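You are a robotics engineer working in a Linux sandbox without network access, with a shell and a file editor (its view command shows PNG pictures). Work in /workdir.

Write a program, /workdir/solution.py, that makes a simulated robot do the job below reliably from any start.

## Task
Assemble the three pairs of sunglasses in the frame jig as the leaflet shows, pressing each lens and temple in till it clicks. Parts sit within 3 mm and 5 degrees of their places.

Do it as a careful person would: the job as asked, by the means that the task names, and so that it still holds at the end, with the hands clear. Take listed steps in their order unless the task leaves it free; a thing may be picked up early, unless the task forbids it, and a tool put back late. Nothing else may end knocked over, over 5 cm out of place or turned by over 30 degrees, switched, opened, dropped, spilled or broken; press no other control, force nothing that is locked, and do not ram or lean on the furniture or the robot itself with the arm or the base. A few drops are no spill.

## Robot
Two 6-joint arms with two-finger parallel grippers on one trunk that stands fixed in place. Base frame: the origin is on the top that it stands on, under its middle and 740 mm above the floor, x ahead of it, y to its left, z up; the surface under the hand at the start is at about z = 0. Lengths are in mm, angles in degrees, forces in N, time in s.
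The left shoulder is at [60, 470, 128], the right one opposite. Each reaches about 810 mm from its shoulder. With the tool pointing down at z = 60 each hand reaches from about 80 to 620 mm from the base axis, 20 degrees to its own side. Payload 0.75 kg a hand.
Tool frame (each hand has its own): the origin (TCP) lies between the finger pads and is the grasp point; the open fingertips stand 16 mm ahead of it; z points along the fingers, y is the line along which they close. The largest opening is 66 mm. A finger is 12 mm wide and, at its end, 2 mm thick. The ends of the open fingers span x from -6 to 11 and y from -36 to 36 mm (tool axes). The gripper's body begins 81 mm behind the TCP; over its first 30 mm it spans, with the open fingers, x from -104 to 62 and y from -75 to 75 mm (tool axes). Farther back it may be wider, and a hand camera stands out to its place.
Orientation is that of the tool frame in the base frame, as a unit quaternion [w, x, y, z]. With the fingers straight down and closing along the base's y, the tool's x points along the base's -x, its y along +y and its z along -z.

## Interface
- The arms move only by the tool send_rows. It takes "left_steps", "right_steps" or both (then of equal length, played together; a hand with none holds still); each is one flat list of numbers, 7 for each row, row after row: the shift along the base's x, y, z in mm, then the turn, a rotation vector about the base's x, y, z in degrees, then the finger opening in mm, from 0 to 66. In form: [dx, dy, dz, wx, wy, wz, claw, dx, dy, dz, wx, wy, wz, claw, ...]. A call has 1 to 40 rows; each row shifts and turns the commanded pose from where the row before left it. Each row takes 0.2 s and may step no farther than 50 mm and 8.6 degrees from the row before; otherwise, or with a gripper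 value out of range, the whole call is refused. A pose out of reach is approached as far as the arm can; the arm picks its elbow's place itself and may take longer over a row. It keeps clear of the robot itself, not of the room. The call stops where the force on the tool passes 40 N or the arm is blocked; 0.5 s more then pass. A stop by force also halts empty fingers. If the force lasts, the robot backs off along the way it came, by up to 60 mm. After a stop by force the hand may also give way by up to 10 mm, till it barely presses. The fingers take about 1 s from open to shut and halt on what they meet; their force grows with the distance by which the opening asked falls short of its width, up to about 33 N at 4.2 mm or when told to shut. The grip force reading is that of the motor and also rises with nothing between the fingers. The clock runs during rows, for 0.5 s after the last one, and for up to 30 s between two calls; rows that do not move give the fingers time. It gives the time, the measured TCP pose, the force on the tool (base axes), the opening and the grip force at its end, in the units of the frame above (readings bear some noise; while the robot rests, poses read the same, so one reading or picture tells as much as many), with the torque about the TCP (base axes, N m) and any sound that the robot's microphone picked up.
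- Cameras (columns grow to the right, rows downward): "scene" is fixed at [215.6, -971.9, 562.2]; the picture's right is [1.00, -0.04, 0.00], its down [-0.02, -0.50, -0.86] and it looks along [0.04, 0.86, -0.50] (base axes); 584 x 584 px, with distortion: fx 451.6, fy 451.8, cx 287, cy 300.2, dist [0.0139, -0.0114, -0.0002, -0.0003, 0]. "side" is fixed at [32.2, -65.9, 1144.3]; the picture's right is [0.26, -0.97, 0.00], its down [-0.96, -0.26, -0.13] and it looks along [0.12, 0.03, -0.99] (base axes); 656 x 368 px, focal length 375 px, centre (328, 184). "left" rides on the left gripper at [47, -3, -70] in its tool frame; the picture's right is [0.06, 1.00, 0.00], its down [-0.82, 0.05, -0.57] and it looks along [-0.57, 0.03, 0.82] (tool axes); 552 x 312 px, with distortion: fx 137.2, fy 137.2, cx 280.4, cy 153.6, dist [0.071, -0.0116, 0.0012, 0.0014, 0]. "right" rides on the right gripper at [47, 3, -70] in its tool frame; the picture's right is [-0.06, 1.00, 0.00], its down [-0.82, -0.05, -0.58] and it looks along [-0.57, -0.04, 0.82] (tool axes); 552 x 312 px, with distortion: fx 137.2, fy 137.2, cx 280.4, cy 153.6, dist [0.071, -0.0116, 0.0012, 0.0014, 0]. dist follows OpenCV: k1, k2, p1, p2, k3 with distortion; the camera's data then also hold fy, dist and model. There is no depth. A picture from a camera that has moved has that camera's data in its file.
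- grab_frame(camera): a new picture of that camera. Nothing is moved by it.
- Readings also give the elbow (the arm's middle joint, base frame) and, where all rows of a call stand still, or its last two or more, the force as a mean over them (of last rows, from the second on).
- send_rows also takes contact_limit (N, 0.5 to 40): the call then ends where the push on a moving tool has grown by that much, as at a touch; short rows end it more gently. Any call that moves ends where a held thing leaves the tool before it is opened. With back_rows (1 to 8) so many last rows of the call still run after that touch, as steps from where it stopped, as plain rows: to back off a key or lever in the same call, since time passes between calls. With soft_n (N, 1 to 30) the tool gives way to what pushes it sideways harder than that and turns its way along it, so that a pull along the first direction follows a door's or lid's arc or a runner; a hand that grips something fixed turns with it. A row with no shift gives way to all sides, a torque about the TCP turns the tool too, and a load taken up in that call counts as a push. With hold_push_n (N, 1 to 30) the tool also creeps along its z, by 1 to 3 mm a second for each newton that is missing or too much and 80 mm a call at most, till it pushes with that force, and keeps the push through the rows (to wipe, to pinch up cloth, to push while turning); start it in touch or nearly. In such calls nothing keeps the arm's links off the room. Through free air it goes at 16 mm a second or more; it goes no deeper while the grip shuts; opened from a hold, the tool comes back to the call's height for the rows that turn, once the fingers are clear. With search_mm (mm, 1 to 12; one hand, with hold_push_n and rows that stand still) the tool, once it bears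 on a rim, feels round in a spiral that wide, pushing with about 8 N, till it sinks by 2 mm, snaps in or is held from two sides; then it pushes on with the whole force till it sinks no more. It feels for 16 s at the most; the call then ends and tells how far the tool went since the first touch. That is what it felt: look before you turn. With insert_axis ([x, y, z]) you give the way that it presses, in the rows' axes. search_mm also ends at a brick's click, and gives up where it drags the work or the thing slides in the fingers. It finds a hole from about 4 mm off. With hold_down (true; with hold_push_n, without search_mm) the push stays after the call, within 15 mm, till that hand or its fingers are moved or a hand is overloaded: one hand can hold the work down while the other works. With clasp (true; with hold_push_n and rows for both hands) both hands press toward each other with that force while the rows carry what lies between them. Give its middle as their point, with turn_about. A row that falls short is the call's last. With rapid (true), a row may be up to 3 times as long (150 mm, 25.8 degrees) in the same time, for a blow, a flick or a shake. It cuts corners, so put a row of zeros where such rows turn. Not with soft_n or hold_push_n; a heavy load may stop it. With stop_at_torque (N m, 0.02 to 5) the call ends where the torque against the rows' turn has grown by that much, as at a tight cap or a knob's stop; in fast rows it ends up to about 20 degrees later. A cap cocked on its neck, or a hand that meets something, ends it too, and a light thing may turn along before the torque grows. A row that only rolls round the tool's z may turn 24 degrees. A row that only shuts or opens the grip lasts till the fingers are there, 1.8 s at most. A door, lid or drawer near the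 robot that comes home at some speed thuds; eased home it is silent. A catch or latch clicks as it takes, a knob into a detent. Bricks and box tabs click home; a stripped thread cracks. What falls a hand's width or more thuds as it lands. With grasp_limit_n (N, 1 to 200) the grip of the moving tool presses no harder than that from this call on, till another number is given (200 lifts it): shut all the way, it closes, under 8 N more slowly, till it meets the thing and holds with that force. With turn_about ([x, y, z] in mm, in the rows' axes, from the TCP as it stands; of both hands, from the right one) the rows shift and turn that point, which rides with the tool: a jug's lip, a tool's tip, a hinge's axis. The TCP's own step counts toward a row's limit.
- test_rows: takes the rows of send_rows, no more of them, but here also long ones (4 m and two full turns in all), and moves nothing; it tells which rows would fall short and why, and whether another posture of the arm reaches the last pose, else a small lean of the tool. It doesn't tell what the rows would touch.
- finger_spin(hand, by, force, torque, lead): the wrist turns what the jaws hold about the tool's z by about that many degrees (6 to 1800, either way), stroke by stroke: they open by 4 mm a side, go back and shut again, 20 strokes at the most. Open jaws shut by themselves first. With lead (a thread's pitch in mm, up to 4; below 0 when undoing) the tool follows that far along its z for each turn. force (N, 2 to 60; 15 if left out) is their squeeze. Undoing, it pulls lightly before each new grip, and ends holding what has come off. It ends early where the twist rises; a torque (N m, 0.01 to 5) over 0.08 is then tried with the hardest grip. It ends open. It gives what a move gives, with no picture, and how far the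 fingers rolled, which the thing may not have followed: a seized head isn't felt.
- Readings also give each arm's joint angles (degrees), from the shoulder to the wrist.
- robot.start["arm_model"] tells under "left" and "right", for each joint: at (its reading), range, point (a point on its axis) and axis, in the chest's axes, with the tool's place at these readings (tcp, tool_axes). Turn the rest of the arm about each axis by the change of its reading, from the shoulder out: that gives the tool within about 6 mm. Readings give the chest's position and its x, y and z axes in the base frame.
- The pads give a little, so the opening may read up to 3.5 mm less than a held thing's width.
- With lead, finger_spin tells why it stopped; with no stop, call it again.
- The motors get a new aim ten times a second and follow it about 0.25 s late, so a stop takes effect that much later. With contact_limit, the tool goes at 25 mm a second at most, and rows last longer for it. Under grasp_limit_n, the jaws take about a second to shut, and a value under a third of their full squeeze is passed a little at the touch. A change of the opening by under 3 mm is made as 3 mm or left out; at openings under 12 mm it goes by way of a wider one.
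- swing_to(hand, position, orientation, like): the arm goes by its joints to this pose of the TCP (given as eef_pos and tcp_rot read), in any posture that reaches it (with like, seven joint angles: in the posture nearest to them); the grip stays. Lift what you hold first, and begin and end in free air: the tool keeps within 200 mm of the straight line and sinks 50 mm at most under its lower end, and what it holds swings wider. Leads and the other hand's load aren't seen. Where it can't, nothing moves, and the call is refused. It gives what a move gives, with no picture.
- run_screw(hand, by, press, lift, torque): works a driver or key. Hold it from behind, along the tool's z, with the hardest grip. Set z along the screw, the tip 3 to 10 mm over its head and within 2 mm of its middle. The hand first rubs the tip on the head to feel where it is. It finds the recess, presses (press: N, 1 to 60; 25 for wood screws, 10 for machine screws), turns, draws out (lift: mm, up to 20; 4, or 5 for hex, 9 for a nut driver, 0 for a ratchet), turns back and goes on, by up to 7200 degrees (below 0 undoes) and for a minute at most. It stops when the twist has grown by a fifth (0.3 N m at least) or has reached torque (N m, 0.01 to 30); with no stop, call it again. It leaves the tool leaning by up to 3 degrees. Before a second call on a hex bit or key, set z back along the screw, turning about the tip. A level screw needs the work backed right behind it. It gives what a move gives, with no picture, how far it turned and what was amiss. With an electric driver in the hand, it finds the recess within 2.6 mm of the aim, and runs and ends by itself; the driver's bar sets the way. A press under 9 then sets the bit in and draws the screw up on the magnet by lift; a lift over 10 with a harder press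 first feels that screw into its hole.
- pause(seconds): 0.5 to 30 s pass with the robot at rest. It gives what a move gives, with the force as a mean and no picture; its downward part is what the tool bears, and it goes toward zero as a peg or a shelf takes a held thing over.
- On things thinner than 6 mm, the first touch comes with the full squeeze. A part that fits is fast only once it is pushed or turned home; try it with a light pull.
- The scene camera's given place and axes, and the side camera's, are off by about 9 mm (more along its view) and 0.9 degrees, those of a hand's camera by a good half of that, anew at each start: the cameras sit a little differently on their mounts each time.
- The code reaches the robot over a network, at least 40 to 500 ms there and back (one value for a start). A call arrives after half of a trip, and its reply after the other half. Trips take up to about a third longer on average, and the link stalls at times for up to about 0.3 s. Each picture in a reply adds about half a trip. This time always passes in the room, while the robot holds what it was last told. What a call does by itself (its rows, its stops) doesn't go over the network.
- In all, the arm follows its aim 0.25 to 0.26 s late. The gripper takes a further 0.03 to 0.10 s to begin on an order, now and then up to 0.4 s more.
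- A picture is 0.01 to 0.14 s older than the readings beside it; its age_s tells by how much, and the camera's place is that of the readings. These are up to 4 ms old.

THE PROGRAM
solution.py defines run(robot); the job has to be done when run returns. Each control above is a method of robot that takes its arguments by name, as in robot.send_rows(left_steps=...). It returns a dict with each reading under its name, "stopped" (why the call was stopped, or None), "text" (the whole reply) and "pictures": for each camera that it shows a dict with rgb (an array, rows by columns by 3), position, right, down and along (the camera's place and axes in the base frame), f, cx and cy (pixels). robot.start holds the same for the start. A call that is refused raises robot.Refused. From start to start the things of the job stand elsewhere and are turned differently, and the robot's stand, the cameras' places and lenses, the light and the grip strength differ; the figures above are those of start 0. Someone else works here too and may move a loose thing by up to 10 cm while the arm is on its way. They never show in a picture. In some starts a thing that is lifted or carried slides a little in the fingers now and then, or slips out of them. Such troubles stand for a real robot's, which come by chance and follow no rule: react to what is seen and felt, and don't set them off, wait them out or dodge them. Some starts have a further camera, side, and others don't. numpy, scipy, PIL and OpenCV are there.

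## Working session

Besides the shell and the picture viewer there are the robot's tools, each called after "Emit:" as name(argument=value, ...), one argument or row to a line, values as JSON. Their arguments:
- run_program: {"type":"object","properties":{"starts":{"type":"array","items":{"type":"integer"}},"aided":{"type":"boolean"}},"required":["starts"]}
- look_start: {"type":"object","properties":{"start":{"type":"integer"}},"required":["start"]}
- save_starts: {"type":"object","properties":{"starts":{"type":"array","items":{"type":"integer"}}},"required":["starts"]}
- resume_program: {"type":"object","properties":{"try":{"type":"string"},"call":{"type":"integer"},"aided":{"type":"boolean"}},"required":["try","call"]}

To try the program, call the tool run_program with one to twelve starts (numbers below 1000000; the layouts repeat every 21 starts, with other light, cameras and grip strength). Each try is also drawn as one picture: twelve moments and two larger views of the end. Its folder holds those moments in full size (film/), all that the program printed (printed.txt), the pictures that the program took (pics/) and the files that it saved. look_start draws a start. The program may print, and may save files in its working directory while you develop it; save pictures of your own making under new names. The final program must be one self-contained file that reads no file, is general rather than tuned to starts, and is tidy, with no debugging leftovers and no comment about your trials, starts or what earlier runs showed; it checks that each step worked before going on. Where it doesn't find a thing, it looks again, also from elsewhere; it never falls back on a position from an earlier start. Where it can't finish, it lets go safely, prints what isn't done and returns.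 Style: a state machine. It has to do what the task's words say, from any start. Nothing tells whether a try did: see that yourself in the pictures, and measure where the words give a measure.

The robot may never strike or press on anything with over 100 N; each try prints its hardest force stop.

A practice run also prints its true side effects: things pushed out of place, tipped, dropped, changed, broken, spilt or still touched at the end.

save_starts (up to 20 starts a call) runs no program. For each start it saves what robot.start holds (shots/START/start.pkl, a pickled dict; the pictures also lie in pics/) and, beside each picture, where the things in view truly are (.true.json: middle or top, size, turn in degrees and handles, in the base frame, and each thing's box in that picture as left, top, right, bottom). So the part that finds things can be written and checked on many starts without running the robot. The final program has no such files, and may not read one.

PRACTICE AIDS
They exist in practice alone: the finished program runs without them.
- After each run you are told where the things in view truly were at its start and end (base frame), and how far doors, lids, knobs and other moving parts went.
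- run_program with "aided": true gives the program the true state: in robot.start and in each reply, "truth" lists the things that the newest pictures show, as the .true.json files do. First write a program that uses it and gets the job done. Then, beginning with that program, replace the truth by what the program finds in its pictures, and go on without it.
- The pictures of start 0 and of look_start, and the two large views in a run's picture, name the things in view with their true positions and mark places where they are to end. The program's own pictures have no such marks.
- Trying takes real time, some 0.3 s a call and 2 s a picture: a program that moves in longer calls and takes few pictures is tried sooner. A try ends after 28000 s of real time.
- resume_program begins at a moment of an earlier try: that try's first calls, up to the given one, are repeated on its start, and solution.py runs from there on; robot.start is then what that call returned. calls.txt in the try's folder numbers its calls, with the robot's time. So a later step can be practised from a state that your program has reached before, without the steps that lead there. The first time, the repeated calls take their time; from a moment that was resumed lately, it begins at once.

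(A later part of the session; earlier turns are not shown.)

```bash
cd /workdir && cat src/d_arm.py
```

```text
# ---------------------------------------------------------------- an arm

class Setback(Exception):
    """A step did not go as planned and has to be tried anew."""


FRICTION_BAND = np.array([0.18, 0.9, 0.45, 0.2, 0.2, 0.2])
CREEP = np.array([0.17, 0.03, 0.1, 0.2, 0.2, 0.2])
JOINT_STIFFNESS = np.array([43.0, 265.0, 227.0, 78.0, 37.0, 10.4])
READING_NOISE = np.array([0.03, 0.04, 0.05, 0.15, 0.08, 0.15])
OPEN, MID_REACH = 66.0, 350.0


class Friction:
    """Running estimate of how the joints follow their aims.

    A joint only creeps until its aim lies beyond a lead plus or minus a band. Whenever the tool is
    told to turn, it also takes up a small unknown twist, which stays as long as it is only shifted.
    """

    def __init__(self):
        self.state = np.r_[0, -1.3, -0.4, 0, 0, 0, FRICTION_BAND, 0, 0, 0]
        self.spread = np.diag(np.r_[0.4 * FRICTION_BAND, 0.3 * FRICTION_BAND, 0, 0, 0] ** 2)

    def gap(self, way):
        return self.state[:6] + way * self.state[6:12]

    def disturb(self, drift, twist=0.0):
        if twist:
            self.state[12:] = self.spread[12:] = self.spread[:, 12:] = 0
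        self.spread += np.diag(np.r_[drift * FRICTION_BAND * [0.3, 1, 1, 1, 1, 0.3], 0.3 * drift * FRICTION_BAND, [twist] * 3] ** 2)

    def pull(self, gaps, twisting):
        return gaps + twisting @ self.state[12:] - self.state[:6]

    def response(self, gaps, twisting):
        """How far the joints will move; twisting tells how a twist of the tool changes their aims."""
        pull, band = self.pull(gaps, twisting), self.state[6:12]
        return pull - (1 - CREEP) * np.clip(pull, -band, band)

    def learn(self, gaps, twisting, moved, noise):
        pull, band = self.pull(gaps, twisting), self.state[6:12]
        way = np.where(np.abs(moved) > CREEP * band + 1.5 * noise, np.sign(moved), np.sign(pull) * (np.abs(pull) > band))
        share = np.where(way == 0, CREEP, 1)
        rows = np.c_[-np.diag(share), -np.diag(way * (1 - CREEP)), share[:, None] * twisting]
        gain = self.spread @ rows.T @ np.linalg.inv(rows @ self.spread @ rows.T + np.diag(noise**2))
        self.state += gain @ (moved - share * pull + way * (1 - CREEP) * band)
        self.state[6:12] = np.clip(self.state[6:12], 0.4 * FRICTION_BAND, 2.5 * FRICTION_BAND)
        self.spread -= gain @ rows @ self.spread


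class Arm:
    """One arm with its camera. Poses are true ones in the jig's frame, joints are as they are read."""

    def __init__(self, robot, side):
        self.robot, self.side, self.sign = robot, side, 1 if side == "left" else -1
        start = robot.start
        self.shoulder = np.add(start["chest position"], start["arm_model"][side]["point"][1])
        self.mount, self.offsets, self.friction = shift(-MID_REACH), np.zeros(6), Friction()
        self.claw, self.load, self.grip = OPEN, None, np.eye(4)
        self.note(start)
        self.command = self.read_pose
        self.view = Shot(start["pictures"][side])
        self.read_camera = self.camera = inverse(self.read_pose) @ self.view.pose

    def note(self, reply):
        w, x, y, z = reply[self.side + "_tcp_rot"]
        self.read_pose = frame(Rotation.from_quat([x, y, z, w]).as_matrix(), reply[self.side + "_eef_pos"])
        self.q = backward(self.shoulder, self.read_pose)
        self.opening, self.reply = reply[self.side + "_grip_width"], reply

    def place(self, q):
        return self.mount @ forward(self.shoulder, q + self.offsets)

    @property
    def pose(self):
        return self.place(self.q)

    @property
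    def aim(self):
        return backward(self.shoulder, self.command)

    def joints(self, pose):
        """Joints for a pose; None where it is out of reach."""
        q = backward(self.shoulder, inverse(self.mount) @ pose)
        if q is None or (q - self.offsets < JOINT_LOW).any() or (q - self.offsets > JOINT_HIGH).any():
            return None
        return q - self.offsets

    def reach(self, pose):
        q = self.joints(pose)
        if q is None:
            raise Setback(f"the {self.side} arm cannot reach that far")
        return q

    def bulk(self, q):
        """Points on the hand's body and the forearm."""
        elbow, _, tool = links(self.shoulder, q + self.offsets)
        return carry(self.mount, np.r_[carry(tool, HAND_SKIN), carry(elbow @ ry(q[2] - 90), FOREARM_SKIN)])

    def anchor(self):
        """Gives the arm an absolute goal where it is, so that its commanded pose is known exactly."""
        goal = forward(self.shoulder, self.q + self.friction.gap(0))
        x, y, z, w = Rotation.from_matrix(goal[:3, :3]).as_quat().tolist()
        self.note(self.robot.swing_to(hand=self.side, position=goal[:3, 3].tolist(), orientation=[w, x, y, z],
                                      like=self.reply[self.side + "_joint angles"]))
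        self.command = goal

    def send(self, commands, **options):
        """Sends one row for each commanded pose; tells whether all of them ran."""
        for first in range(0, len(commands), 40):
            poses = [self.command, *commands[first:first + 40]]
            rows = [float(v) for a, b in zip(poses, poses[1:]) for v in (*difference(b, a), self.claw)]
            self.note(self.robot.send_rows(**{self.side + "_steps": rows}, **options))
            self.command = self.read_pose if self.reply["stopped"] else poses[-1]
            if self.reply["stopped"]:
                return False
        return True

    def play(self, aims, **options):
        return self.send([forward(self.shoulder, aim) for aim in aims], **options)

    def paced(self, aims, length=45.0, angle=8.2):
        """The aims with as many between them as the limits of a row ask for."""
        rows, last = [], self.aim
        for aim in aims:
            ways = [forward(self.shoulder, q) for q in np.linspace(last, aim, 9)]
            longest = np.max([(norm(step[:3]) / length, norm(step[3:]) / angle)
                              for step in map(difference, ways[1:], ways)])
            rows += list(np.linspace(last, aim, int(8 * longest) + 2)[1:])
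            last = aim
        return rows

    def drive(self, aims, length=45.0):
        self.friction.disturb(0.1, 0.25)
        if not self.play(self.paced(aims, length)):
            raise Setback(f"the {self.side} arm was stopped on its way")

    def travel(self, waypoints):
        """A quick move by the joints through free air."""
        before = [self.q, *waypoints][-2]
        way = np.sign(waypoints[-1] - before) * (np.abs(waypoints[-1] - before) > FRICTION_BAND)
        aims = [q + self.friction.gap(0) for q in waypoints[:-1]] + 2 * [waypoints[-1] + self.friction.gap(way)]
        self.drive(aims, 45.0 if self.load is None else 32.0)
        self.friction.disturb(0.35)
        twisting = np.linalg.inv(jacobian(self.shoulder, self.q))[:, 3:]
        self.friction.learn(self.aim - before, twisting, self.q - before, 0.35 * FRICTION_BAND + 0.1)

    def line(self, goal, pace):
        """Joints along the straight way to a pose, and the way each joint turns there."""
        poses = between(self.pose, goal, steps_needed(self.pose, goal, pace, pace / 2))
        path = np.array([self.q] + [self.reach(pose) for pose in poses])
        return path, np.clip(np.diff(path, axis=0) * len(poses) / 0.04, -1, 1)

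    def glide(self, goal, pace=6.0, force=None):
        """A straight move in which each joint's aim leads it by its friction, ending in a push if one is given."""
        path, ways = self.line(goal, pace)
        aims = [q + self.friction.gap(way) for q, way in zip(path, [ways[0], *ways])]
        if force is not None:
            aims += list(aims[-1] + np.linspace(0, 1, 2 + int(norm(force) / 3))[1:, None] * self.strain(force))
        self.drive(aims + aims[-1:])

    def strain(self, force):
        """The turn of the joints' aims with which the fingertips exert a force."""
        slopes = jacobian(self.shoulder, self.q)
        levers = slopes[:3] + np.radians(np.cross(slopes[3:].T, FINGERTIP * self.read_pose[:3, 2])).T
        return np.degrees(np.degrees(levers.T @ (force @ self.mount[:3, :3])) / 1000 / JOINT_STIFFNESS)

    def relax(self):
        """Puts each aim in the middle of its joint's band, so that the arm neither presses nor creeps."""
        self.drive([self.q + self.friction.gap(0)])

    def inch(self, point, miss, weights=(1, 1, 1), free=True):
        """One small shift of the command, chosen so that a point on the tool makes up for a miss."""
        aiming = np.linalg.inv(jacobian(self.shoulder, self.aim))
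        slopes = np.array([carry(self.place(self.q + 0.01 * step), point) for step in np.eye(6)]).T
        slopes = 100 * (slopes - carry(self.pose, point)[:, None])
        before, gaps, random = self.q, self.aim - self.q, np.random.default_rng(0)
        best = np.zeros(3)
        for spread in (7, 2.5, 0.8, 0.25):
            shifts = np.r_[[best], best + random.normal(0, spread, (1500, 3))]
            moves = self.friction.response(gaps + shifts @ aiming[:, :3].T, aiming[:, 3:])
            cost = norm((moves @ slopes.T - miss) * weights) + 0.06 * norm(shifts) + 0.25 * norm(moves * norm(slopes.T))
            best = shifts[np.where((norm(shifts) > 1.1) | (norm(shifts) == 0), cost, np.inf).argmin()]
        print('      expect',self.friction.response(gaps + aiming[:, :3] @ best, aiming[:, 3:]),best)  # dev
        if not self.send([shift(*best) @ self.command] * 2):
            raise Setback(f"the {self.side} arm was stopped on its way")
        print('      moved ',self.q-before)  # dev
        if free:
            self.friction.disturb(0.04)
            self.friction.learn(self.aim - before, aiming[:, 3:], self.q - before, READING_NOISE)

    def settle(self, point, goal, tolerance=0.4, steps=8, weights=(1, 1, 0.5)):
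        """Small steps until a point on the tool is at its goal; gives the remaining miss."""
        for _ in range(steps):
            miss = goal - carry(self.pose, point)
            if norm(miss * weights) < tolerance:
                break
            self.inch(point, miss, weights)
        return goal - carry(self.pose, point)

    def set_claw(self, claw, rows=3, **options):
        """Opens or shuts the fingers while the arm stands still."""
        self.claw = claw
        self.send([self.command] * rows, **options)

    def look(self):
        """A picture with the fingers masked out."""
        shot = Shot(self.robot.grab_frame(camera=self.side)["pictures"][self.side])
        shot.q, shot.opening, shot.tool = self.q, self.opening, self.pose
        shot.pose = shot.tool @ self.camera
        shot.free &= 1 - shot.cover(fingers(self.opening), shot.tool, 2)
        return shot

    def foresee(self, tool):
        """The camera as it would stand with the tool in a pose, and what its fingers would leave free."""
        shot = copy.copy(self.view)
        shot.pose = tool @ self.camera
        shot.free = self.view.free & 1 - shot.cover(fingers(self.claw if self.load is None else self.opening), tool, 2)
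        return shot


def viewpoint(target, distance, yaw, tilt=0.0, lean=0.0):
    """Tool pose from which the camera has a clear sight of a point."""
    return shift(*target) @ rz(yaw) @ DOWN @ ry(-tilt) @ rx(lean) @ shift(0.1 * distance - 47, 0, 70 - distance)
```

```bash
cd /workdir && cat src/e_calibration.py src/f_room.py
```

```text
# ---------------------------------------------------------------- calibration on the fingers and the jig

def in_tool_frame(arm, shot):
    bare = copy.copy(shot)
    bare.pose, bare.free = arm.read_camera, whole(shot.rgb)
    return bare


def calibrate_camera(arm, shots):
    """Finds where the camera truly sits on the hand."""
    shots = [in_tool_frame(arm, shot) for shot in shots]
    found = fit_fingers(shots, find_fingers(shots[0], shots[0].opening))
    if found.score > 0.6:
        arm.camera = inverse(found.pose) @ arm.read_camera
    return found.score > 0.6


def sighting(shot, found):
    """What a fit of the jig tells: the joints, the jig's pose before the camera, and its weight."""
    spread = np.linalg.inv(found.certainty + 1e-6 * np.eye(6)) + np.diag([0.15, 0.15, 0.15, 0.04, 0.04, 0.04]) ** 2
    axes = np.kron(np.eye(2), found.pose[:3, :3])
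    return shot.q, inverse(shot.pose) @ found.pose, np.linalg.cholesky(np.linalg.inv(spread)).T @ axes


def calibrate_joints(arm, sightings):
    """Finds the arm's place beside the jig and the zero of its joints."""
    q, seen, _ = sightings[0]
    first = forward(arm.shoulder, q) @ arm.camera @ seen
    spreads = np.array([50, 50, 1.0, 20, 0.4, 0.6, 3.0, 2.0, 4.0])

    def mount(x):
        return inverse(shift(first[0, 3] + x[0], first[1, 3] + x[1], x[2]) @ rz(heading(first[:3, 0]) + x[3]))

    def misses(x):
        jigs = [mount(x) @ forward(arm.shoulder, q + np.r_[0, x[4:]]) @ arm.camera @ seen for q, seen, _ in sightings]
        return np.concatenate([s[2] @ difference(jig, np.eye(4)) for s, jig in zip(sightings, jigs)] + [x / spreads])

    x = least_squares(misses, np.zeros(9), loss="soft_l1", f_scale=2.0).x
    arm.mount, arm.offsets = mount(x), np.r_[0, x[4:]]
    return np.sqrt(np.mean(misses(x) ** 2))


CALIBRATION_VIEWS = [  # point on the jig, distance, yaw, tilt, lean and finger opening, for the right arm
    ((0, 0, 12), 210, 110, 18, 0, 45), ((-20, 20, 12), 200, 90, 58, 0, 25), ((20, 0, 12), 200, 45, 35, 0, 66),
    ((0, -20, 12), 200, -10, 30, 0, 35), ((-50, -30, 12), 190, 10, 0, -12, 15), ((-20, 0, 12), 170, 70, 10, 0, 66)]


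def first_sighting(room, arm):
    """Looks for the jig from high up, at one place after another."""
    for x, y, yaw in ((0, 0, 60), (-20, -90, 45), (-20, 90, 75), (-80, 0, 20)):
        q = arm.joints(viewpoint((x, y, 0), 330, -arm.sign * yaw, 12))
        if q is not None:
            room.go(arm, q)
            shot = arm.look()
            found = find_jig(shot)
            if found.score > 0.55 and found.count > 150:
                return shot, found
    raise Setback("the jig is not to be seen")


def calibrate(room, arm):
    """Measures the camera's place against the fingers, and the arm's against the jig."""
    arm.claw = OPEN
    shots = [arm.look()]
    calibrate_camera(arm, shots)
    shot, found = first_sighting(room, arm)
    seen = [(shot, found)]
    calibrate_joints(arm, [sighting(shot, found)])
    for target, distance, yaw, tilt, lean, claw in CALIBRATION_VIEWS:
        mirror = -arm.sign
        q = arm.joints(viewpoint(np.multiply(target, (1, mirror, 1)), distance, mirror * yaw, tilt, mirror * lean))
        if q is None:
            continue
        arm.claw = claw
        room.go(arm, q)
        shot = arm.look()
        shots.append(shot)
        found = fit_jig(shot, np.eye(4))
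        if found.score < 0.7:
            found = max(found, find_jig(shot), key=lambda each: each.score)
        if found.score > 0.55:
            seen.append((shot, found))
            calibrate_joints(arm, [sighting(*pair) for pair in seen])
    if not calibrate_camera(arm, shots) or len(seen) < 4 or calibrate_joints(arm, [sighting(*pair) for pair in seen]) > 5:
        raise Setback(f"the {arm.side} arm's measures of the jig do not agree")
    print("calibrated", arm.side, len(seen), calibrate_joints(arm, [sighting(*pair) for pair in seen]), arm.offsets, difference(inverse(arm.mount), np.eye(4)), [round(f.score, 2) for _, f in seen])  # dev
# ---------------------------------------------------------------- the parts, and keeping clear of things

class Part:
    """A front, a lens or a temple; side is 1 for a left one and -1 for a right one."""

    def __init__(self, kind, colour, side=0, pose=None):
        self.kind, self.colour, self.pose, self.done = kind, colour, pose, False
        self.set_side(side)

    def set_side(self, side):
        self.side = side
        if self.kind == "front":
            self.model, self.spine = Model(front_pieces()), front_spine()
        elif self.kind == "lens":
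            self.model, self.spine = Model(lens_pieces(side)), lens_spine(side)
        else:
            self.model, self.spine = Model(temple_pieces(side)), temple_spine(side)

    def __str__(self):
        return f"{self.colour} pair's {('', 'left ', 'right ')[self.side]}{self.kind}"


PART_RADIUS = 3.3


class Room:
    """What stands where, and ways for the arms between it."""

    def __init__(self, arms):
        self.arms, self.parts = arms, []
        self.fixtures = {"jig": (np.eye(4), [JIG_PLATE] + SEATS)}

    def relief(self):
        """A function that gives the height of the fixtures under points."""
        chart = Chart(*WORKPLACE, 2.0)
        cells, heights = chart.points(0), np.zeros(chart.grid.shape[:2])
        for name, (pose, pieces) in self.fixtures.items():
            for piece in pieces:
                if name == "leaflet":
                    pose, piece = pose @ ry(-LEAFLET_LEAN), piece * [9, 1, 1]
                heights = np.maximum(heights, covered(cells, pose, piece, 0) * piece[:, 2].max())

        def floor(points):
            index = np.clip(np.rint((points[..., :2] - chart.grid[0, 0]) / chart.cell), 0, np.subtract(heights.shape, 1))
            return heights[tuple(np.moveaxis(index.astype(int), -1, 0))]
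        return floor

    def gauge(self, arm, skip=()):
        """A function that gives the distance of points from all but the arm itself and the skipped parts."""
        other = self.arms[1 - self.arms.index(arm)]
        blocks = [*self.fixtures.values(), (arm.mount, TRUNK), (other.mount @ shift(*other.shoulder[:2]), PEDESTAL),
                  (arm.mount @ shift(*arm.shoulder[:2]), PEDESTAL)]
        blocks = [(inverse(pose), np.min(pieces, 1), np.max(pieces, 1)) for pose, pieces in blocks]
        held = [each.load for each in self.arms]
        things = [carry(part.pose, part.spine) for part in self.parts
                  if part.pose is not None and part not in skip and part not in held]
        trees = [(cKDTree(np.concatenate(things)), PART_RADIUS)] if things else []
        if other not in skip:
            trees.append((cKDTree(np.r_[other.bulk(other.q), carry(other.pose, finger_skin(other.opening))]), 25.0))

        def distance(points):
            nearest = points[:, 2]
            for into, low, high in blocks:
                local = carry(into, points)[:, None]
                beyond = np.maximum(low - local, local - high)
                nearest = np.minimum(nearest, (norm(np.maximum(beyond, 0)) + np.minimum(beyond.max(-1), 0)).min(1))
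            for tree, radius in trees:
                nearest = np.minimum(nearest, tree.query(points, distance_upper_bound=radius + 30)[0] - radius)
            return nearest
        return distance

    @staticmethod
    def clearance(arm, q, distance):
        """Least distance of the arm and its load from things."""
        points = finger_skin(arm.claw if arm.load is None else arm.opening)
        if arm.load is not None:
            points = np.r_[points, carry(inverse(arm.grip), arm.load.spine)]
        return distance(np.r_[arm.bulk(q), carry(arm.place(q), points)]).min()

    def is_free(self, arm, start, goal, distance, margin):
        """Whether a move by the joints keeps the margin, or near its ends as much as these have."""
        count = int(np.abs(goal - start) @ [10, 10, 8, 4, 4, 2.5] / 22) + 2
        ends = [self.clearance(arm, q, distance) for q in (start, goal)]
        for k in sorted(range(1, count), key=lambda k: -(k & -k)):
            needed = min(margin, ends[0] - 2 + 3 * k, ends[1] - 2 + 3 * (count - k))
            if self.clearance(arm, start + (goal - start) * k / count, distance) < max(needed, 1):
                return False
        return True

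    @staticmethod
    def lifted(arm, q, height):
        """The joints with the tool higher, and drawn in as far as its reach asks for."""
        pose = arm.place(q)
        inward = unit((carry(arm.mount, arm.shoulder) - pose[:3, 3]) * [1, 1, 0])
        for draw in (0, 0.3, 0.7):
            higher = arm.joints(shift(*(height * (draw * inward + [0, 0, 1]))) @ pose)
            if higher is not None and np.abs(higher - q).max() < 15 + height / 2:
                return higher
        return q - [0, height / 8, 0, 0, 0, 0]

    def route(self, arm, goal, skip=()):
        """Waypoints of a free way to the goal's joints."""
        distance = self.gauge(arm, skip)
        heights = sorted(itertools.product((0, 35, 80, 140, 220), repeat=2), key=sum)
        for margin, detour in itertools.product((22, 12), (False, True)):
            for first, last in heights:
                stops = [arm.q] + [self.lifted(arm, arm.q, first)] * (first > 0) + [home(arm)] * detour
                stops += [self.lifted(arm, goal, last)] * (last > 0) + [goal]
                if all(self.clearance(arm, q, distance) > margin for q in stops[1:-1]) and \
                        all(self.is_free(arm, a, b, distance, margin) for a, b in zip(stops, stops[1:])):
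                    return stops[1:]
        raise Setback(f"the {arm.side} arm finds no free way")

    def go(self, arm, goal, skip=()):
        arm.travel(self.route(arm, arm.reach(goal) if goal.ndim == 2 else goal, skip))

    def park(self, arm):
        if np.abs(arm.q - home(arm)).max() > 5:
            self.go(arm, home(arm))


def home(arm):
    """Joints with the hand high up and out of the other arm's way."""
    return backward(arm.shoulder, shift(300, arm.sign * 420, 250) @ DOWN)
```

```bash
cd /workdir && cat src/g_finding.py src/h_handling.py
```

```text
# ---------------------------------------------------------------- finding the fixtures and the parts

WORKPLACE = (-330, 340), (-580, 470)
FIXTURES = {"rest": (REST, 1), "tray": (TRAY, -1), "holder": (HOLDER, -1)}


def blend(chart, shots, height, images):
    """Mean of the images' values at the cells, near cameras counting more; 0 where none sees the cell."""
    total, weights = 0, 1e-3
    for shot, image in zip(shots, images):
        values, seen = chart.view(shot, height, image)
        weight = seen * (300 / norm(chart.points(height) - shot.pose[:3, 3])) ** 6
        total, weights = total + weight * values, weights + weight
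    return total / weights


def covered(points, pose, corners, margin):
    """Whether points lie over a box, seen from above."""
    local = carry(inverse(pose), points)[..., :2]
    return ((local > corners[:, :2].min(0) - margin) & (local < corners[:, :2].max(0) + margin)).all(-1)


def find_fixtures(shots):
    """The leaflet, the front rest, the lens tray and the temple holder, as far as they are seen."""
    chart, pale = Chart(*WORKPLACE, 3.0), [np.float32(paleness(shot.rgb)) for shot in shots]
    cells = chart.points(0)
    taken = covered(cells, np.eye(4), JIG_PLATE, 2)
    points, weights = edge_stamp(LEAFLET[0] * [2, 1, 1], 12)
    foot = points[:, 0] < 30
    score, yaw = chart.sweep([blend(chart, shots, 0, pale) * ~taken], [(points[foot], weights[foot])], np.arange(-20, 21))
    _, pose = chart.peaks(np.where(cells[..., 0] > JIG_PLATE[:, 0].max(), score, -1), yaw, 1, 30)[0]
    found = {"leaflet": (pose @ ry(LEAFLET_LEAN), LEAFLET)}
    taken |= covered(cells, pose, LEAFLET[0] * [9, 1.1, 1], 2)
    for name, (pieces, side) in FIXTURES.items():
        layer = np.where(taken, -1, blend(chart, shots, pieces[0][:, 2].max(), pale))
        score, yaw = chart.sweep([layer], [edge_stamp(pieces[0], 9)], np.arange(-90, 90, 2))
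        score, pose = chart.peaks(np.where(side * cells[..., 1] > 0, score, -1), yaw, 1, 30)[0]
        if score > 0.4:
            found[name] = fit_fixture(pieces, shots, pose).pose, pieces
            taken |= covered(cells, found[name][0], pieces[0], 2)
    return found


def fit_fixture(pieces, shots, pose):
    plate = Model(pieces[:1], "pale", spacing=6.0)
    return fit(lambda at, reach: [group for shot in shots for group in plate.observe(shot, at, reach)],
               pose, information(10, 10, 0.01, 0.01, 0.01, 5), (4, 3, 2, 1))


def darkness(shot, distance, width=20.0):
    """How much darker, or less green, each pixel is than the ground within some width around it."""
    rgb = cv2.GaussianBlur(shot.rgb, None, 0.6)
    kernel = cv2.getStructuringElement(cv2.MORPH_ELLIPSE, (2 * int(width * shot.focal[0] / distance / 2) + 3,) * 2)
    light, green = rgb[..., 1].copy(), greenness(rgb)
    ground_light, ground_green = (cv2.morphologyEx(image, cv2.MORPH_CLOSE, kernel) for image in (light, green))
    darker = 1.5 * (1 - light / (ground_light + 1)) * ~is_mat(rgb)
    faded = 1.2 * (1 - green / np.maximum(ground_green, 1)) * (ground_green > 0.12 * ground_light + 4)
    return np.float32(np.clip(np.maximum(darker, faded), 0, 1))


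def showing(shots, points, count=4):
    """The pictures that show most of the points from near by."""
    worth = [shot.sees(shot.pixels(points)).mean() / norm(points.mean(0) - shot.pose[:3, 3]) for shot in shots]
    return [shots[k] for k in np.argsort(worth)[::-1][:count] if worth[k] > 0.35 * max(worth)]


def seek(part, shots, pose, spreads, floor=None, rounds=9):
    """Coarse pose at which a part's middle line runs on dark things, by a narrowing random search."""
    random, middle = np.random.default_rng(0), carry(pose, part.spine).mean(0)
    arms = carry(pose, part.spine) - middle
    images = [darkness(shot, norm(middle - shot.pose[:3, 3])) for shot in shots]
    scales = [shot.focal[0] / norm(middle - shot.pose[:3, 3]) for shot in shots]
    mean, covariance = np.zeros(6), np.diag(np.square(spreads))
    for blur in np.geomspace(4.0, 1.5, rounds):
        steps = random.multivariate_normal(mean, covariance, 500)
        points = arms @ Rotation.from_rotvec(steps[:, 3:], degrees=True).as_matrix().transpose(0, 2, 1) + (middle + steps[:, :3])[:, None]
        total, count = 0, 1.0
        for shot, image, scale in zip(shots, images, scales):
            pixels = shot.pixels(points)
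            seen = shot.sees(pixels)
            total = total + (shot.sample(pixels, cv2.GaussianBlur(image, None, blur * scale)) * seen).sum(1)
            count = count + seen.sum(1)
        score = total / count - 0.002 * norm(steps / spreads) ** 2
        if floor is not None:
            score -= 0.01 * np.abs((points[..., 2] - floor(points)).min(1) - 2.5)
        best = steps[np.argsort(-score)[:40]]
        mean, covariance = best.mean(0), np.cov((best - mean).T, ddof=0) * 1.2 + np.outer(best.mean(0) - mean, best.mean(0) - mean)
    return shift(*middle) @ nudged(np.eye(4), mean) @ shift(*-middle) @ pose, float(np.median(np.sort(total / count)[-40:]))


def fit_part(part, shots, pose, prior, widths=(4, 2.5, 1.5, 1, 0.7)):
    return fit(lambda at, reach: [g for shot in shots for g in part.model.observe(shot, at, reach)], pose, prior, widths)


def lying(side, face):
    """Pose of a temple that lies along x on level ground; face is 1 where its left face is underneath."""
    return shift(-70, 0, 2.5) @ ry(90) @ rz(-90 * face) @ rz(-15 * side)


def tints(part, shots, pose):
    """Colours along a part's middle line."""
    points = carry(pose, part.spine[part.spine[:, 2] > 16] if part.kind == "temple" else part.spine)
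    pixels = [shot.pixels(points) for shot in shots]
    return np.concatenate([shot.sample(where[None])[0][shot.sees(where)] for shot, where in zip(shots, pixels)])


def spot_parts(shots, floor, kinds=("front", "temple")):
    """Everything in the pictures that looks like a front or a temple, the likeliest first."""
    chart, images = Chart(*WORKPLACE, 2.0), [darkness(shot, 300) for shot in shots]
    heights = (3, 12, 22, 36)
    ground = floor(chart.points(0))
    layers = [cv2.GaussianBlur(blend(chart, shots, height, images), None, 0.8) * (ground < 60) for height in heights]
    shapes = [(Part("front", None), np.eye(4), 8), (Part("temple", None, -1), lying(-1, 1), 12), (Part("temple", None, -1), lying(-1, -1), 12)]
    spotted = []
    for shape, rest, count in shapes:
        if shape.kind not in kinds:
            continue
        points = carry(rest, shape.spine)[:, :2]
        peaks = [(score, shift(z=height - 3) @ pose) for height, layer in zip(heights, layers)
                 for score, pose in chart.peaks(*chart.sweep([layer], [(points, 1 / len(points))], np.arange(0, 360, 5)), count, 14)]
        tried = []
        for score, pose in sorted(peaks, key=lambda peak: -peak[0]):
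            if score < 0.25 or any(norm(difference(pose, other) * [1, 1, 0, 0, 0, 1]) < 20 for other in tried):
                continue
            tried.append(pose)
            near = showing(shots, carry(pose @ rest, shape.spine))
            coarse, dark = seek(shape, near, pose @ rest, np.array([6, 6, 8, 8, 8, 5.0]), floor)
            found = fit_part(shape, near, coarse, information(4, 4, 4, 5, 5, 5), (1.5, 1, 0.7))
            part = Part(shape.kind, None, shape.side, found.pose)
            part.score, part.dark, part.peak, part.tints = found.score, dark, score, tints(shape, near, found.pose)
            spotted.append(part)
    distinct = []
    for part in sorted(spotted, key=lambda part: -part.score * part.dark):
        if overlap(part, distinct) < 0.45:
            distinct.append(part)
    return distinct


def overlap(part, others):
    """Share of a part that lies where others lie, seen from above."""
    if not others:
        return 0.0
    tree = cKDTree(np.concatenate([carry(other.pose, other.spine) for other in others]) * [1, 1, 0.3])
    return np.mean(tree.query(carry(part.pose, part.spine) * [1, 1, 0.3])[0] < 6)
# ---------------------------------------------------------------- looking closely, picking up and setting down

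def survey(room, arm, turn=0.0):
    """Pictures of the arm's side of the workplace from above."""
    shots, arm.claw = [], OPEN
    for k, y in enumerate((40, 180, 320) if arm.sign > 0 else (-80, -210, -340, -470)):
        for x in (-110, 110)[::(-1) ** k]:
            poses = [viewpoint((x, y, 0), 280, -arm.sign * (90 - turn), tilt) for tilt in (0, 10, 20, 30, 40)]
            q = next((q for q in map(arm.joints, poses) if q is not None), None)
            if q is not None:
                room.go(arm, q)
                shots.append(arm.look())
    return shots


def effort(start, goal):
    return np.abs(goal - start) @ [1.5, 1.5, 1, 0.5, 0.5, 0.4]


def sights(room, arm, points, distance, count):
    """Joints for some free views of points, from directions well apart."""
    middle, floor, gauge = points.mean(0), room.relief(), room.gauge(arm)
    along = heading(np.linalg.svd((points - middle)[:, :2], full_matrices=False)[2][0])
    camera, options = arm.foresee(np.eye(4)), []
    for yaw, tilt, farther in itertools.product((90, 60, 120, -90, -60, -120), (-25, 0, 20, 38, 52), (1, 1.35)):
        tool = viewpoint(middle, distance * farther, along + yaw, tilt)
        q = arm.joints(tool)
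        if q is None:
            continue
        camera.pose = tool @ arm.camera
        rays = points + np.linspace(0.12, 0.9, 10)[:, None, None] * (camera.pose[:3, 3] - points)
        shown = np.mean(camera.sees(camera.pixels(points)) & (rays[..., 2] > floor(rays)).all(0))
        if shown > 0.5 and room.clearance(arm, q, gauge) > 16:
            options.append((q, unit(camera.pose[:3, 3] - middle), 3 * shown - 2 * farther))
    chosen = []
    while options and len(chosen) < count:
        last = chosen[-1][0] if chosen else arm.q
        worth = [value - effort(last, q) / 300 + 2 * min([norm(way - other[1]) for other in chosen] + [0.8 if chosen else 0.5 * way[2]])
                 for q, way, value in options]
        chosen.append(options.pop(int(np.argmax(worth))))
    return [q for q, _, _ in chosen]


def close_ups(room, arm, points, distance, count):
    shots = []
    for q in sights(room, arm, points, distance, count):
        room.go(arm, q)
        shots.append(arm.look())
    return shots


def pinch(point, yaw, tilt):
    """Tool pose with the lowest corners of the fingertips level with a point, and the pads beside it."""
    rise = 5 * abs(np.sin(np.radians(tilt)))
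    return shift(*point) @ shift(z=rise) @ rz(yaw) @ DOWN @ ry(-tilt) @ shift(-PAD_MIDDLE, 0, -FINGERTIP)


def temple_grip(height, slant, face=1, depth=1.6):
    """Tool pose in a temple's frame: across its width, pointing by the slant towards its plug."""
    return shift(z=height) @ rz(90 * face) @ ry(-90) @ pinch((0, 0, -depth), 0, -slant)


def raised(pose, height):
    return shift(z=height) @ pose
```

```bash
cd /workdir && cat mk.py harness.py p_common.py p_exp.py
```

```text
"""mk.py [probe.py]: dev build of solution.py; 'final' = sources only"""
import sys,glob
src='\n\n'.join(open(f).read() for f in sorted(glob.glob('/workdir/src/*.py')))
if sys.argv[1:]!=['final']:
    src+='\n\n'+open('/workdir/harness.py').read()
    for f in sys.argv[1:]: src+='\n\n'+open(f).read()
compile(src,'solution.py','exec'); open('/workdir/solution.py','w').write(src)
"""dev only: logging wrapper; exec'd after the sources"""
import pickle,time,os,builtins,traceback
np.set_printoptions(precision=2,suppress=True,linewidth=200)
cv2.setNumThreads(1)
LOG=[]; _dev=open('dev.txt','w',buffering=1); _spy=[None]
def print(*a,**k): builtins.print(f'[{_spy[0].n if _spy[0] else 0}]',*[round(float(x),2) if isinstance(x,float) else x for x in a],**k,file=_dev)
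class Spy:
    def __init__(s,robot,n=0): s.r=robot; s.start=robot.start; s.Refused=robot.Refused; s.n=n; s.truth=robot.start.get('truth'); s.t=robot.start.get('t',0); _spy[0]=s
    def __getattr__(s,k):
        f=getattr(s.r,k)
        def g(**kw):
            r=f(**kw); s.n+=1; s.t=r.get('t',s.t)
            if r.get('truth'): s.truth=r['truth']
            if k!='grab_frame': LOG.append(dict(kind=k,n=s.n,kw=kw,r={a:b for a,b in r.items() if a!='pictures'}))
            extra=[l for l in r.get('text','').split('\n') if l and not l.startswith(('t:','left','right','chest','stops so far'))]
            if k!='grab_frame' and (r.get('stopped') or extra): print(f'   >> t={s.t}',r.get('stopped'),'|'.join(extra)[:400])
            return r
        return g
_look=Arm.look
def pack(s):
    d=dict(s.__dict__); d['rgb']=d['rgb'].astype(np.uint8); return d
def look(self,*a,**k):
    shot=_look(self,*a,**k); shot.n=self.robot.n
    pickle.dump(dict(side=self.side,shot=pack(shot),truth=self.robot.truth),open(f'shot_{shot.n}.pkl','wb')); return shot
Arm.look=look
def dump():
    pickle.dump(LOG,open('log.pkl','wb')); print('cpu',time.process_time(),'t',_spy[0].t)
def snapshot(robot,obj,name='snap'):
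    pickle.dump(dict(n=robot.n,obj=to_plain(obj)),open(f'{name}_{robot.n}.pkl','wb'))
def to_plain(o,memo=None):
    memo={} if memo is None else memo
    if id(o) in memo: return memo[id(o)]
    if isinstance(o,Spy): return '<robot>'
    if isinstance(o,np.ndarray) and o.ndim==3 and o.shape[2]==3 and o.shape[1]>500: return {'<rgb>':o.astype(np.uint8)}
    if type(o).__name__ in globals() and hasattr(o,'__dict__') and not callable(o):
        d=memo[id(o)]={'<class>':type(o).__name__}
        for k,v in o.__dict__.items(): d[k]=to_plain({a:b for a,b in v.items() if a!='pictures'} if k=='reply' else v,memo)
        return d
    if isinstance(o,list): return [to_plain(v,memo) for v in o]
    if isinstance(o,tuple): return tuple(to_plain(v,memo) for v in o)
    if isinstance(o,dict): return {k:to_plain(v,memo) for k,v in o.items()}
    return o
def from_plain(o,robot,memo=None):
    memo={} if memo is None else memo
    if id(o) in memo: return memo[id(o)]
    if isinstance(o,str) and o=='<robot>': return robot
    if isinstance(o,dict) and '<rgb>' in o: return np.float32(o['<rgb>'])
    if isinstance(o,dict) and '<class>' in o:
        c=globals()[o['<class>']]; x=memo[id(o)]=c.__new__(c)
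        for k,v in o.items():
            if k!='<class>': setattr(x,k,from_plain(v,robot,memo))
        return x
    if isinstance(o,list): return [from_plain(v,robot,memo) for v in o]
    if isinstance(o,tuple): return tuple(from_plain(v,robot,memo) for v in o)
    if isinstance(o,dict): return {k:from_plain(v,robot,memo) for k,v in o.items()}
    return o
def restore(robot,path):
    d=pickle.load(open('/workdir/runs/'+path,'rb')); robot.n=d['n']; room=from_plain(d['obj'],robot)
    for a in room.arms:
        if a.friction.state.ndim==2: a.friction=Friction()
    return room
def start_up(robot):
    L,R=Arm(robot,'left'),Arm(robot,'right'); room=Room([L,R])
    for a in (R,L):
        a.anchor()
        if a.pose[2,3]<200: a.travel([room.lifted(a,a.q,200-a.pose[2,3])])
    room.park(R); calibrate(room,L); shots=survey(room,L); room.park(L); R.mount=L.mount; calibrate(room,R); shots+=survey(room,R)
    room.fixtures.update(find_fixtures(shots)); P=spot_parts(shots,room.relief())
    room.parts=[p for p in P if p.kind=='front'][:3]+sorted([p for p in P if p.kind=='temple'],key=lambda p:-p.score)[:6]
    for p in room.parts:
        r,g,b=np.median(p.tints,0); p.colour='black' if r<1.06*g else 'red' if r>1.62*g else 'brown'; print(p,p.pose[:3,3],p.score)
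    return room,L,R
def other(room,arm): return room.arms[1-room.arms.index(arm)]
def inspect(room,arm,part,count=2,d=130):
    arm.claw=OPEN; room.park(other(room,arm))
    shots=close_ups(room,arm,carry(part.pose,part.spine),d,count)
    coarse=part.pose if part.kind=='lens' else seek(part,shots,part.pose,np.array([3,3,3,4,4,3.]))[0]
    f=fit_part(part,shots,coarse,information(4,4,4,5,5,5) if part.kind!='lens' else information(4,4,1,.5,.5,4),(3,2,1,.7))
    print('inspect',part,[s.n for s in shots],f.score,f.count,difference(f.pose,part.pose),'->',difference(f.pose,np.eye(4)),np.median(tints(part,shots,f.pose),0)); part.pose=f.pose; return f
def grip_ok(room,arm,pose,grip,opening,skip):
    g=room.gauge(arm,skip); worst=99
    for h in (0,12,30):
        q=arm.joints(raised(pose@grip,h))
        if q is None: return -99
        tips=carry(raised(pose@grip,h+1),finger_skin(opening)); worst=min(worst,g(tips).min(),g(arm.bulk(q)).min()-8)
    return worst
def pick(room,arm,part,grip,opening,touch=False):
    arm.claw=opening; room.go(arm,raised(part.pose@grip,28),[other(room,arm)]); shot=arm.look()
    f=fit_part(part,[shot],part.pose,information(1.5,1.5,.7,1,1,1),(3,2,1,.7)); print('hover',shot.n,f.score,f.count,difference(f.pose,part.pose)); part.pose=f.pose
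    goal=part.pose@grip; arm.glide(raised(goal,8)); m=arm.settle(raised(goal,8),tolerance=.8,steps=3)
    arm.glide(goal,4,force=np.array([0,0,-3.]) if touch else None); m0=difference(goal,arm.pose)
    if not touch: m=arm.settle(goal,tolerance=.5,steps=5)
    print('down',m0,m); arm.set_claw(0,7); arm.load,arm.grip=part,inverse(part.pose)@arm.pose; print('shut',arm.opening,arm.reply[arm.side+'_gripper_force'],difference(arm.grip,grip))
    arm.glide(raised(arm.pose,30),8); in_hand(arm)
def in_hand(arm):
    part=arm.load; shot=arm.look(); was=shot.tool@inverse(arm.grip)
    f=fit_part(part,[shot],was,information(1.5,1.5,1.5,3,3,3),(6,4,2,1,.7)); print('in hand',shot.n,f.score,f.count,arm.opening,difference(inverse(shot.tool)@f.pose,inverse(arm.grip)),'sd',np.sqrt(np.diag(np.linalg.inv(f.certainty+1e-6*np.eye(6)))))
    arm.grip=inverse(f.pose)@shot.tool; return shot
def jig_error(room,arm,shot):
    bare=copy.copy(shot); bare.free=shot.free.copy()
    for p in room.parts:
        bare.free&=1-shot.cover(p.model.pieces,shot.tool@inverse(arm.grip) if p is arm.load else p.pose,2)
    f=fit(lambda T,r:JIG.observe(bare,T,r),np.eye(4),information(1.5,1.5,1.5,.3,.3,.3),(2,1,.7)); print('jig',f.score,f.count,difference(f.pose,np.eye(4))); return f.pose
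def place_front(room,arm,part,off=(0,0,0)):
    target=shift(STATIONS[part.colour],0,JIG_TOP)
    room.go(arm,raised(target@arm.grip,30)); shot=in_hand(arm); goal=shift(*off)@jig_error(room,arm,shot)@target@arm.grip; mid=inverse(arm.grip)[:3,3]
    arm.glide(raised(goal,10)); m=arm.settle(raised(goal,10),mid,.5,6); arm.glide(goal,3,force=np.array([0,0,-4.])); print('front down',m,difference(arm.pose@inverse(arm.grip),target))
    arm.relax(); arm.set_claw(arm.opening+12,4); arm.load=None; part.pose=target; arm.glide(raised(arm.pose,25),8)
def do_front(room,part):
    target=shift(STATIONS[part.colour],0,JIG_TOP); L,R=room.arms
    inspect(room,L if part.pose[1,3]>-30 else R,part); opts=[]
    for arm,eye,yaw,tilt in itertools.product(room.arms,(1,-1),(90,-90),(0,12,24,34,-12)):
        grip=pinch((-.4,eye*EYE_CENTRE,.3),yaw,tilt); skip=[part,other(room,arm)]
        a=grip_ok(room,arm,part.pose,grip,58,skip)
        if a>0: opts.append((min(a,2)+min(grip_ok(room,arm,target,grip,58,skip),1)*3-abs(tilt)/20,a,arm,grip,(eye,yaw,tilt)))
    s,a,arm,grip,tag=max(opts,key=lambda o:o[0]); print('grip',s,a,arm.side,tag)
    room.park(other(room,arm)); pick(room,arm,part,grip,58); place_front(room,arm,part); inspect(room,arm,part)
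def lens_part(room,colour,side):
    row={'green':76,'grey':0,'orange':-76}[LENS_COLOURS[colour]]
    p=Part('lens',colour,side,room.fixtures['tray'][0]@shift(row+1,37*side,23.5)); room.parts.append(p); return p
def press(arm,top=36,step=4):
    base=arm.q+arm.friction.gap(arm.line(raised(arm.pose,-1),6)[1][-1]); P=arm.pose
    for F in range(step,top+1,step):
        aim=base+arm.strain(np.array([0,0,-F*1.])); ok=arm.play(arm.paced([aim,aim]))
        print('  F',F,difference(arm.pose,P),arm.reply[arm.side+'_force'],{k:v for k,v in arm.reply.items() if 'sound' in k or 'hear' in k})
        if 'click' in arm.reply['text'] or not ok: break
    arm.relax()
def do_lens(room,front,side,off,depth,tilt):
    R=room.arms[1]; part=lens_part(room,front.colour,side); inspect(room,R,part,2,120)
    grip=pinch((-1.2,0,depth),90,tilt); pick(room,R,part,grip,46)
    target=front.pose@shift(0,side*EYE_CENTRE,RIM_TOP)
    room.go(R,raised(target@R.grip,30)); shot=R.look(); shot.free&=1-shot.cover(part.model.pieces,shot.tool@inverse(R.grip),3)
    f=fit_part(front,[shot],front.pose,information(1.5,1.5,.7,.3,.3,.5),(3,2,1,.7)); print('front',shot.n,f.score,f.count,difference(f.pose,front.pose))
    target=f.pose@shift(off[0],side*EYE_CENTRE+off[1],RIM_TOP); goal=target@R.grip; mid=inverse(R.grip)[:3,3]; up=1-min(depth,0)
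    R.glide(raised(goal,up+4)); m=R.settle(raised(goal,up),mid,.4,12); print('settled',m); R.look()
    R.glide(raised(goal,-1),2,force=np.array([0,0,-3.])); print('down',difference(R.pose@inverse(R.grip),target)); R.look()
    R.relax(); R.set_claw(R.opening+8,4); R.load=None; R.glide(raised(R.pose,30),8); shot=R.look()
    part.pose=target; R.set_claw(0,5)
    P=pinch(target[:3,3]+[-1,0,2],90,tilt); R.glide(raised(P,4)); R.settle(raised(P,4),tolerance=1,steps=3); R.glide(raised(P,-3),2); print('tip',carry(R.pose,[PAD_MIDDLE,0,FINGERTIP])-target[:3,3]); press(R)
    R.glide(raised(R.pose,30),8); R.set_claw(OPEN,5); R.look(); part.pose=raised(target,-3)
```

```bash
cd /workdir && cat p_ins.py p8.py p9.py lib.py t19.py; ls runs
```

```text
def unpack(d):
    s=Shot.__new__(Shot); s.__dict__.update(d); s.rgb=s.rgb.astype(np.float32); return s
def shot_at(run,n): return unpack(pickle.load(open(f'/workdir/runs/{run}/shot_{n}.pkl','rb'))['shot'])
def socket_pose(front,side): return front.pose@shift(SOCKET_MOUTH[0],side*SOCKET_MOUTH[1],SOCKET_MOUTH[2])
def measure_plug(R,front,side,shots,spread=1.5):
    part=R.load; was=R.pose@inverse(R.grip); fixed=[]; sc=[]
    for s in shots:
        b=copy.copy(s); b.free=s.free&(1-s.cover(part.model.pieces,was,2))
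        g=fit_part(front,[b],front.pose,information(1.5,1.5,1.5,.4,.4,.4),(3,2,1,.7)); c=copy.copy(s); c.pose=front.pose@inverse(g.pose)@s.pose; fixed.append(c); sc.append(round(g.score,2))
    low=Model(part.model.pieces[2:])
    f=fit(lambda T,r:[g for s in fixed for g in low.observe(s,T,r)],was,information(*[spread]*3,*[spread]*2,2*spread),(4,2.5,1.5,1,.7) if spread>1 else (2,1,.7))
    print('plug',[s.n for s in shots],sc,f.score,'at',difference(f.pose,socket_pose(front,side)),'moved',difference(f.pose,was))
    R.grip=inverse(f.pose)@R.pose
def tip_slopes(arm,tip):
    return np.array([difference(arm.place(arm.q+.01*e)@shift(*tip),arm.pose@shift(*tip)) for e in np.eye(6)]).T*100
def align(arm,mouth,height,tol=.25,steps=10):
    tip=inverse(arm.grip)[:3,3]
    for step in range(steps+1):
        J=tip_slopes(arm,tip); miss=difference(mouth,arm.pose@inverse(arm.grip))
        W=np.diag([1,1,.12,.15,.15,.15]); W[:2,2]=-J[:2,1]/J[2,1]
        e=W@miss; e[2]+=W[2,2]*height
        print('   align',e/np.diag(W),norm(e))
        if (norm(e[:2])<tol and norm(e)<2*tol) or step==steps: break
        turns=arm.worthwhile(W@J,e,tol); way,before=np.sign(turns),arm.q
        aim=arm.q+turns+arm.friction.gap(way)
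        arm.drive([aim-[0,.45*(way[1] or 1),0,0,0,0],aim,aim]); moved=arm.q-before; print('      ',turns,moved)
        way=np.where(way==0,np.sign(moved)*(np.abs(moved)>.15),way); arm.friction.learn(way,arm.aim-arm.q,.1,.12)
def peck(arm,mouth,depth=2.5):
    where=lambda:difference(arm.pose@inverse(arm.grip),mouth)
    J=tip_slopes(arm,inverse(arm.grip)[:3,3]); per=1/J[2,1]; e2=np.eye(6)[1]
    q0=arm.q; z0=where()[2]; base=q0+arm.friction.gap(e2)
    for d in np.arange(z0-1,z0+depth+5,1.3):
        aim=base-e2*per*d; arm.drive([aim-e2*.4,aim,aim]); w=where(); print('   peck',round(d-z0,1),w,arm.q-q0,arm.reply['right_force'])
        if w[2]<-depth: return True
    return False
def shove(arm,mouth,top=36):
    base=arm.q+arm.friction.gap(arm.line(raised(arm.pose,-1),6)[1][-1]); z0=(arm.pose@inverse(arm.grip))[2,3]
    for F in range(3,top+1,3):
        aim=base+arm.strain(np.array([0,0,-F*1.])); ok=arm.play(arm.paced([aim,aim,aim]))
        print('  F',F,difference(arm.pose@inverse(arm.grip),mouth),arm.reply[arm.side+'_force'],arm.opening,arm.reply.get('heard'))
        if arm.reply.get('heard') or not ok: break
    arm.relax()
def temple_pick(room,R,part,h,slant):
    inspect(room,R,part,3,120)
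    grip=temple_grip(h,slant,1,2.2); print('grip ok',grip_ok(room,R,part.pose,grip,24,[part,room.arms[0]]))
    pick(room,R,part,grip,24,True)
def socket_pose(front,side): return front.pose@shift(SOCKET_MOUTH[0],side*SOCKET_MOUTH[1],SOCKET_MOUTH[2])
def run(robot):
  robot=Spy(robot)
  try:
    room=restore(robot,'014_start15/snap_163.pkl'); F={p.colour:p for p in room.parts[:3]}; L,R=room.arms
    for p,side in zip(room.parts[3:],(-1,-1,-1,1,1,1)): p.set_side(side)
    part=room.parts[6]; temple_pick(room,R,part,35,30); snapshot(robot,room)
    S=socket_pose(F[part.colour],1)
    room.go(R,raised(S@R.grip,40)); in_hand(R); R.glide(raised(S@R.grip,12)); print(R.settle(raised(S@R.grip,12),inverse(R.grip)[:3,3])); R.look()
    L.claw=OPEN
    for tgt,d,yaw,tilt in ((S[:3,3]+[0,0,60],150,-90,70),(S[:3,3]+[0,0,60],150,-45,70),(S[:3,3]+[0,0,60],150,-15,60),(S[:3,3]+[0,0,10],120,-90,55),(S[:3,3]+[0,0,10],120,-40,55)):
        q=L.joints(viewpoint(tgt,d,yaw,tilt))
        if q is None: print('no view'); continue
        try: room.go(L,q); L.look()
        except Setback as e: print(e)
    snapshot(robot,room)
  except Exception: print(traceback.format_exc())
  finally: dump()
def run(robot):
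  robot=Spy(robot)
  try:
    room=restore(robot,'018_start15/snap_216.pkl'); F={p.colour:p for p in room.parts[:3]}; L,R=room.arms; part=R.load; tip=inverse(R.grip)[:3,3]
    L.travel([L.reach(shift(-40,60,60)@L.pose),home(L)])
    for colour,side in (('black',1),('red',1),('brown',-1),('black',-1)):
        S=socket_pose(F[colour],side); R.glide(raised(R.pose,25)); R.travel([R.reach(raised(S@R.grip,45))]); R.glide(raised(S@R.grip,22)); print(colour,side,R.friction.state)
        for z in (20,19,18,17,16,15,14,13,12,11,10,9):
            miss=S[:3,3]+[0,0,z]-carry(R.pose,tip); R.inch(tip,miss,(1,1,.4)); print(z,'err',carry(R.pose,tip)-S[:3,3]-[0,0,z])
        print(R.friction.state)
  except Exception: print(traceback.format_exc())
  finally: dump()
import os,glob,pickle,time
os.environ.setdefault('OMP_NUM_THREADS','1'); os.environ.setdefault('OPENBLAS_NUM_THREADS','1')
_here=os.environ.get('SRC','/workdir/src')
for _f in sorted(glob.glob(_here+'/*.py')): exec(compile(open(_f).read(),_f,'exec'))
np.set_printoptions(precision=2,suppress=True,linewidth=200)
cv2.setNumThreads(1)
def load(run): return pickle.load(open(glob.glob(f'/workdir/runs/{run}/log.pkl')[0],'rb'))
def draw(shot,items,s=3,crop=None,gamma=0.8):
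    """items: (pieces,pose) or points"""
    im=cv2.resize((255*(shot.rgb[...,::-1]/255)**gamma).astype(np.uint8),None,fx=s,fy=s,interpolation=cv2.INTER_CUBIC)
    C=[(0,255,255),(255,0,255),(255,255,0),(0,128,255),(255,255,255)]; allp=[]
    for k,it in enumerate(items):
        P=silhouette(shot,it[0],it[1],2.0)[0] if isinstance(it,tuple) else np.reshape(it,(-1,3))
        uv=(shot.pixels(P)+0.5)*s-0.5; allp.append(uv)
        for u in uv:
            if np.abs(u).max()<1e4: cv2.circle(im,(int(u[0]*16),int(u[1]*16)),12,C[k%5],-1,cv2.LINE_AA,4)
    if crop:
        c=np.median(allp[0],0) if crop[0]<0 else None; w,h=abs(crop[0])*s,crop[1]*s
        if c is None: c=(allp[0].min(0)+allp[0].max(0))/2
        im=cv2.getRectSubPix(im,(int(w),int(h)),(float(np.round(c[0])),float(np.round(c[1]))))
    return im
from util import sheet,plot
def unpack(d):
    s=Shot.__new__(Shot); s.__dict__.update(d); s.rgb=s.rgb.astype(np.float32); return s
def shots(run):
    out=[]
    for e in load(run):
        if e['kind']=='shot': s=unpack(e['shot']); s.side=e['side']; s.truth=e['truth']; s.n=e['n']; out.append(s)
    return out
def ortho(shot,T,xs,ys,res=.15,gamma=.8,grid=10):
    """view of plane z=0 of frame T; x to the right, y up"""
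    X,Y=np.meshgrid(np.arange(*xs,res),np.arange(ys[1],ys[0],-res)); P=carry(T,np.dstack([X,Y,0*X]))
    im=cv2.remap(shot.rgb,shot.pixels(P).astype(np.float32),None,cv2.INTER_CUBIC)
    im=np.ascontiguousarray((255*(np.clip(im[...,::-1],0,255)/255)**gamma).astype(np.uint8))
    if grid:
        for x in np.arange(np.ceil(xs[0]/grid)*grid,xs[1],grid):
            for y in np.arange(np.ceil(ys[0]/grid)*grid,ys[1],grid):
                cv2.circle(im,(int((x-xs[0])/res),int((ys[1]-y)/res)),3 if x==0 or y==0 else 1,(0,255,255),-1)
    return im
def mounts(run): e=load(run)[-1]; return dict(left=e['mounts'][0],right=e['mounts'][1]),e['T']
class Spy: pass
exec(open('/workdir/p_common.py').read().split('def snapshot')[1].join(['def snapshot','']))
def snap(run,k=-1):
    f=sorted(glob.glob(f'/workdir/runs/{run}/snap_*.pkl'),key=lambda f:int(f.split('_')[-1][:-4]))[k]
    return from_plain(pickle.load(open(f,'rb'))['obj'],None)

def shot_at(run,n):
    d=pickle.load(open(glob.glob(f'/workdir/runs/{run}/shot_{n}.pkl')[0],'rb')); s=unpack(d['shot']); s.side=d['side']; s.truth=d['truth']; return s
def shot_ids(run): return sorted(int(f.split('_')[-1][:-4]) for f in glob.glob(f'/workdir/runs/{run}/shot_*.pkl'))
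def label(im,t): return cv2.putText(np.ascontiguousarray(im),str(t),(5,22),0,.7,(0,255,255),2)
def show(ims,cols=2,out='v/a.png'):
    if os.path.exists(out): os.remove(out)
    sheet(ims,out,cols,1,False)
def pic(s,k=1.4,g=.75): return cv2.resize((255*(s.rgb[...,::-1]/255)**g).astype(np.uint8),None,fx=k,fy=k,interpolation=cv2.INTER_CUBIC)
from lib import *
import sys
run=sys.argv[1]; ids=[int(a) for a in sys.argv[2:]] or shot_ids(run); ims=[]
for n in ids:
    s=shot_at(run,n); ims.append(label(pic(s)[::-1,::-1],f'{n} {s.side}'))
show(ims)
002_start1
004_start1
005_start20
005_start5
006_start20
006_start5
007_start7
008_start7
009_start14
009_start6
010_start14
010_start6
011_start6
012_start6
013_start12
013_start15
013_start20
013_start8
014_start15
014_start20
014_start6
015_start15
016_start15
017_start15
018_start15
019_start15
020_start15
021_start15
022_start15
023_start15
```

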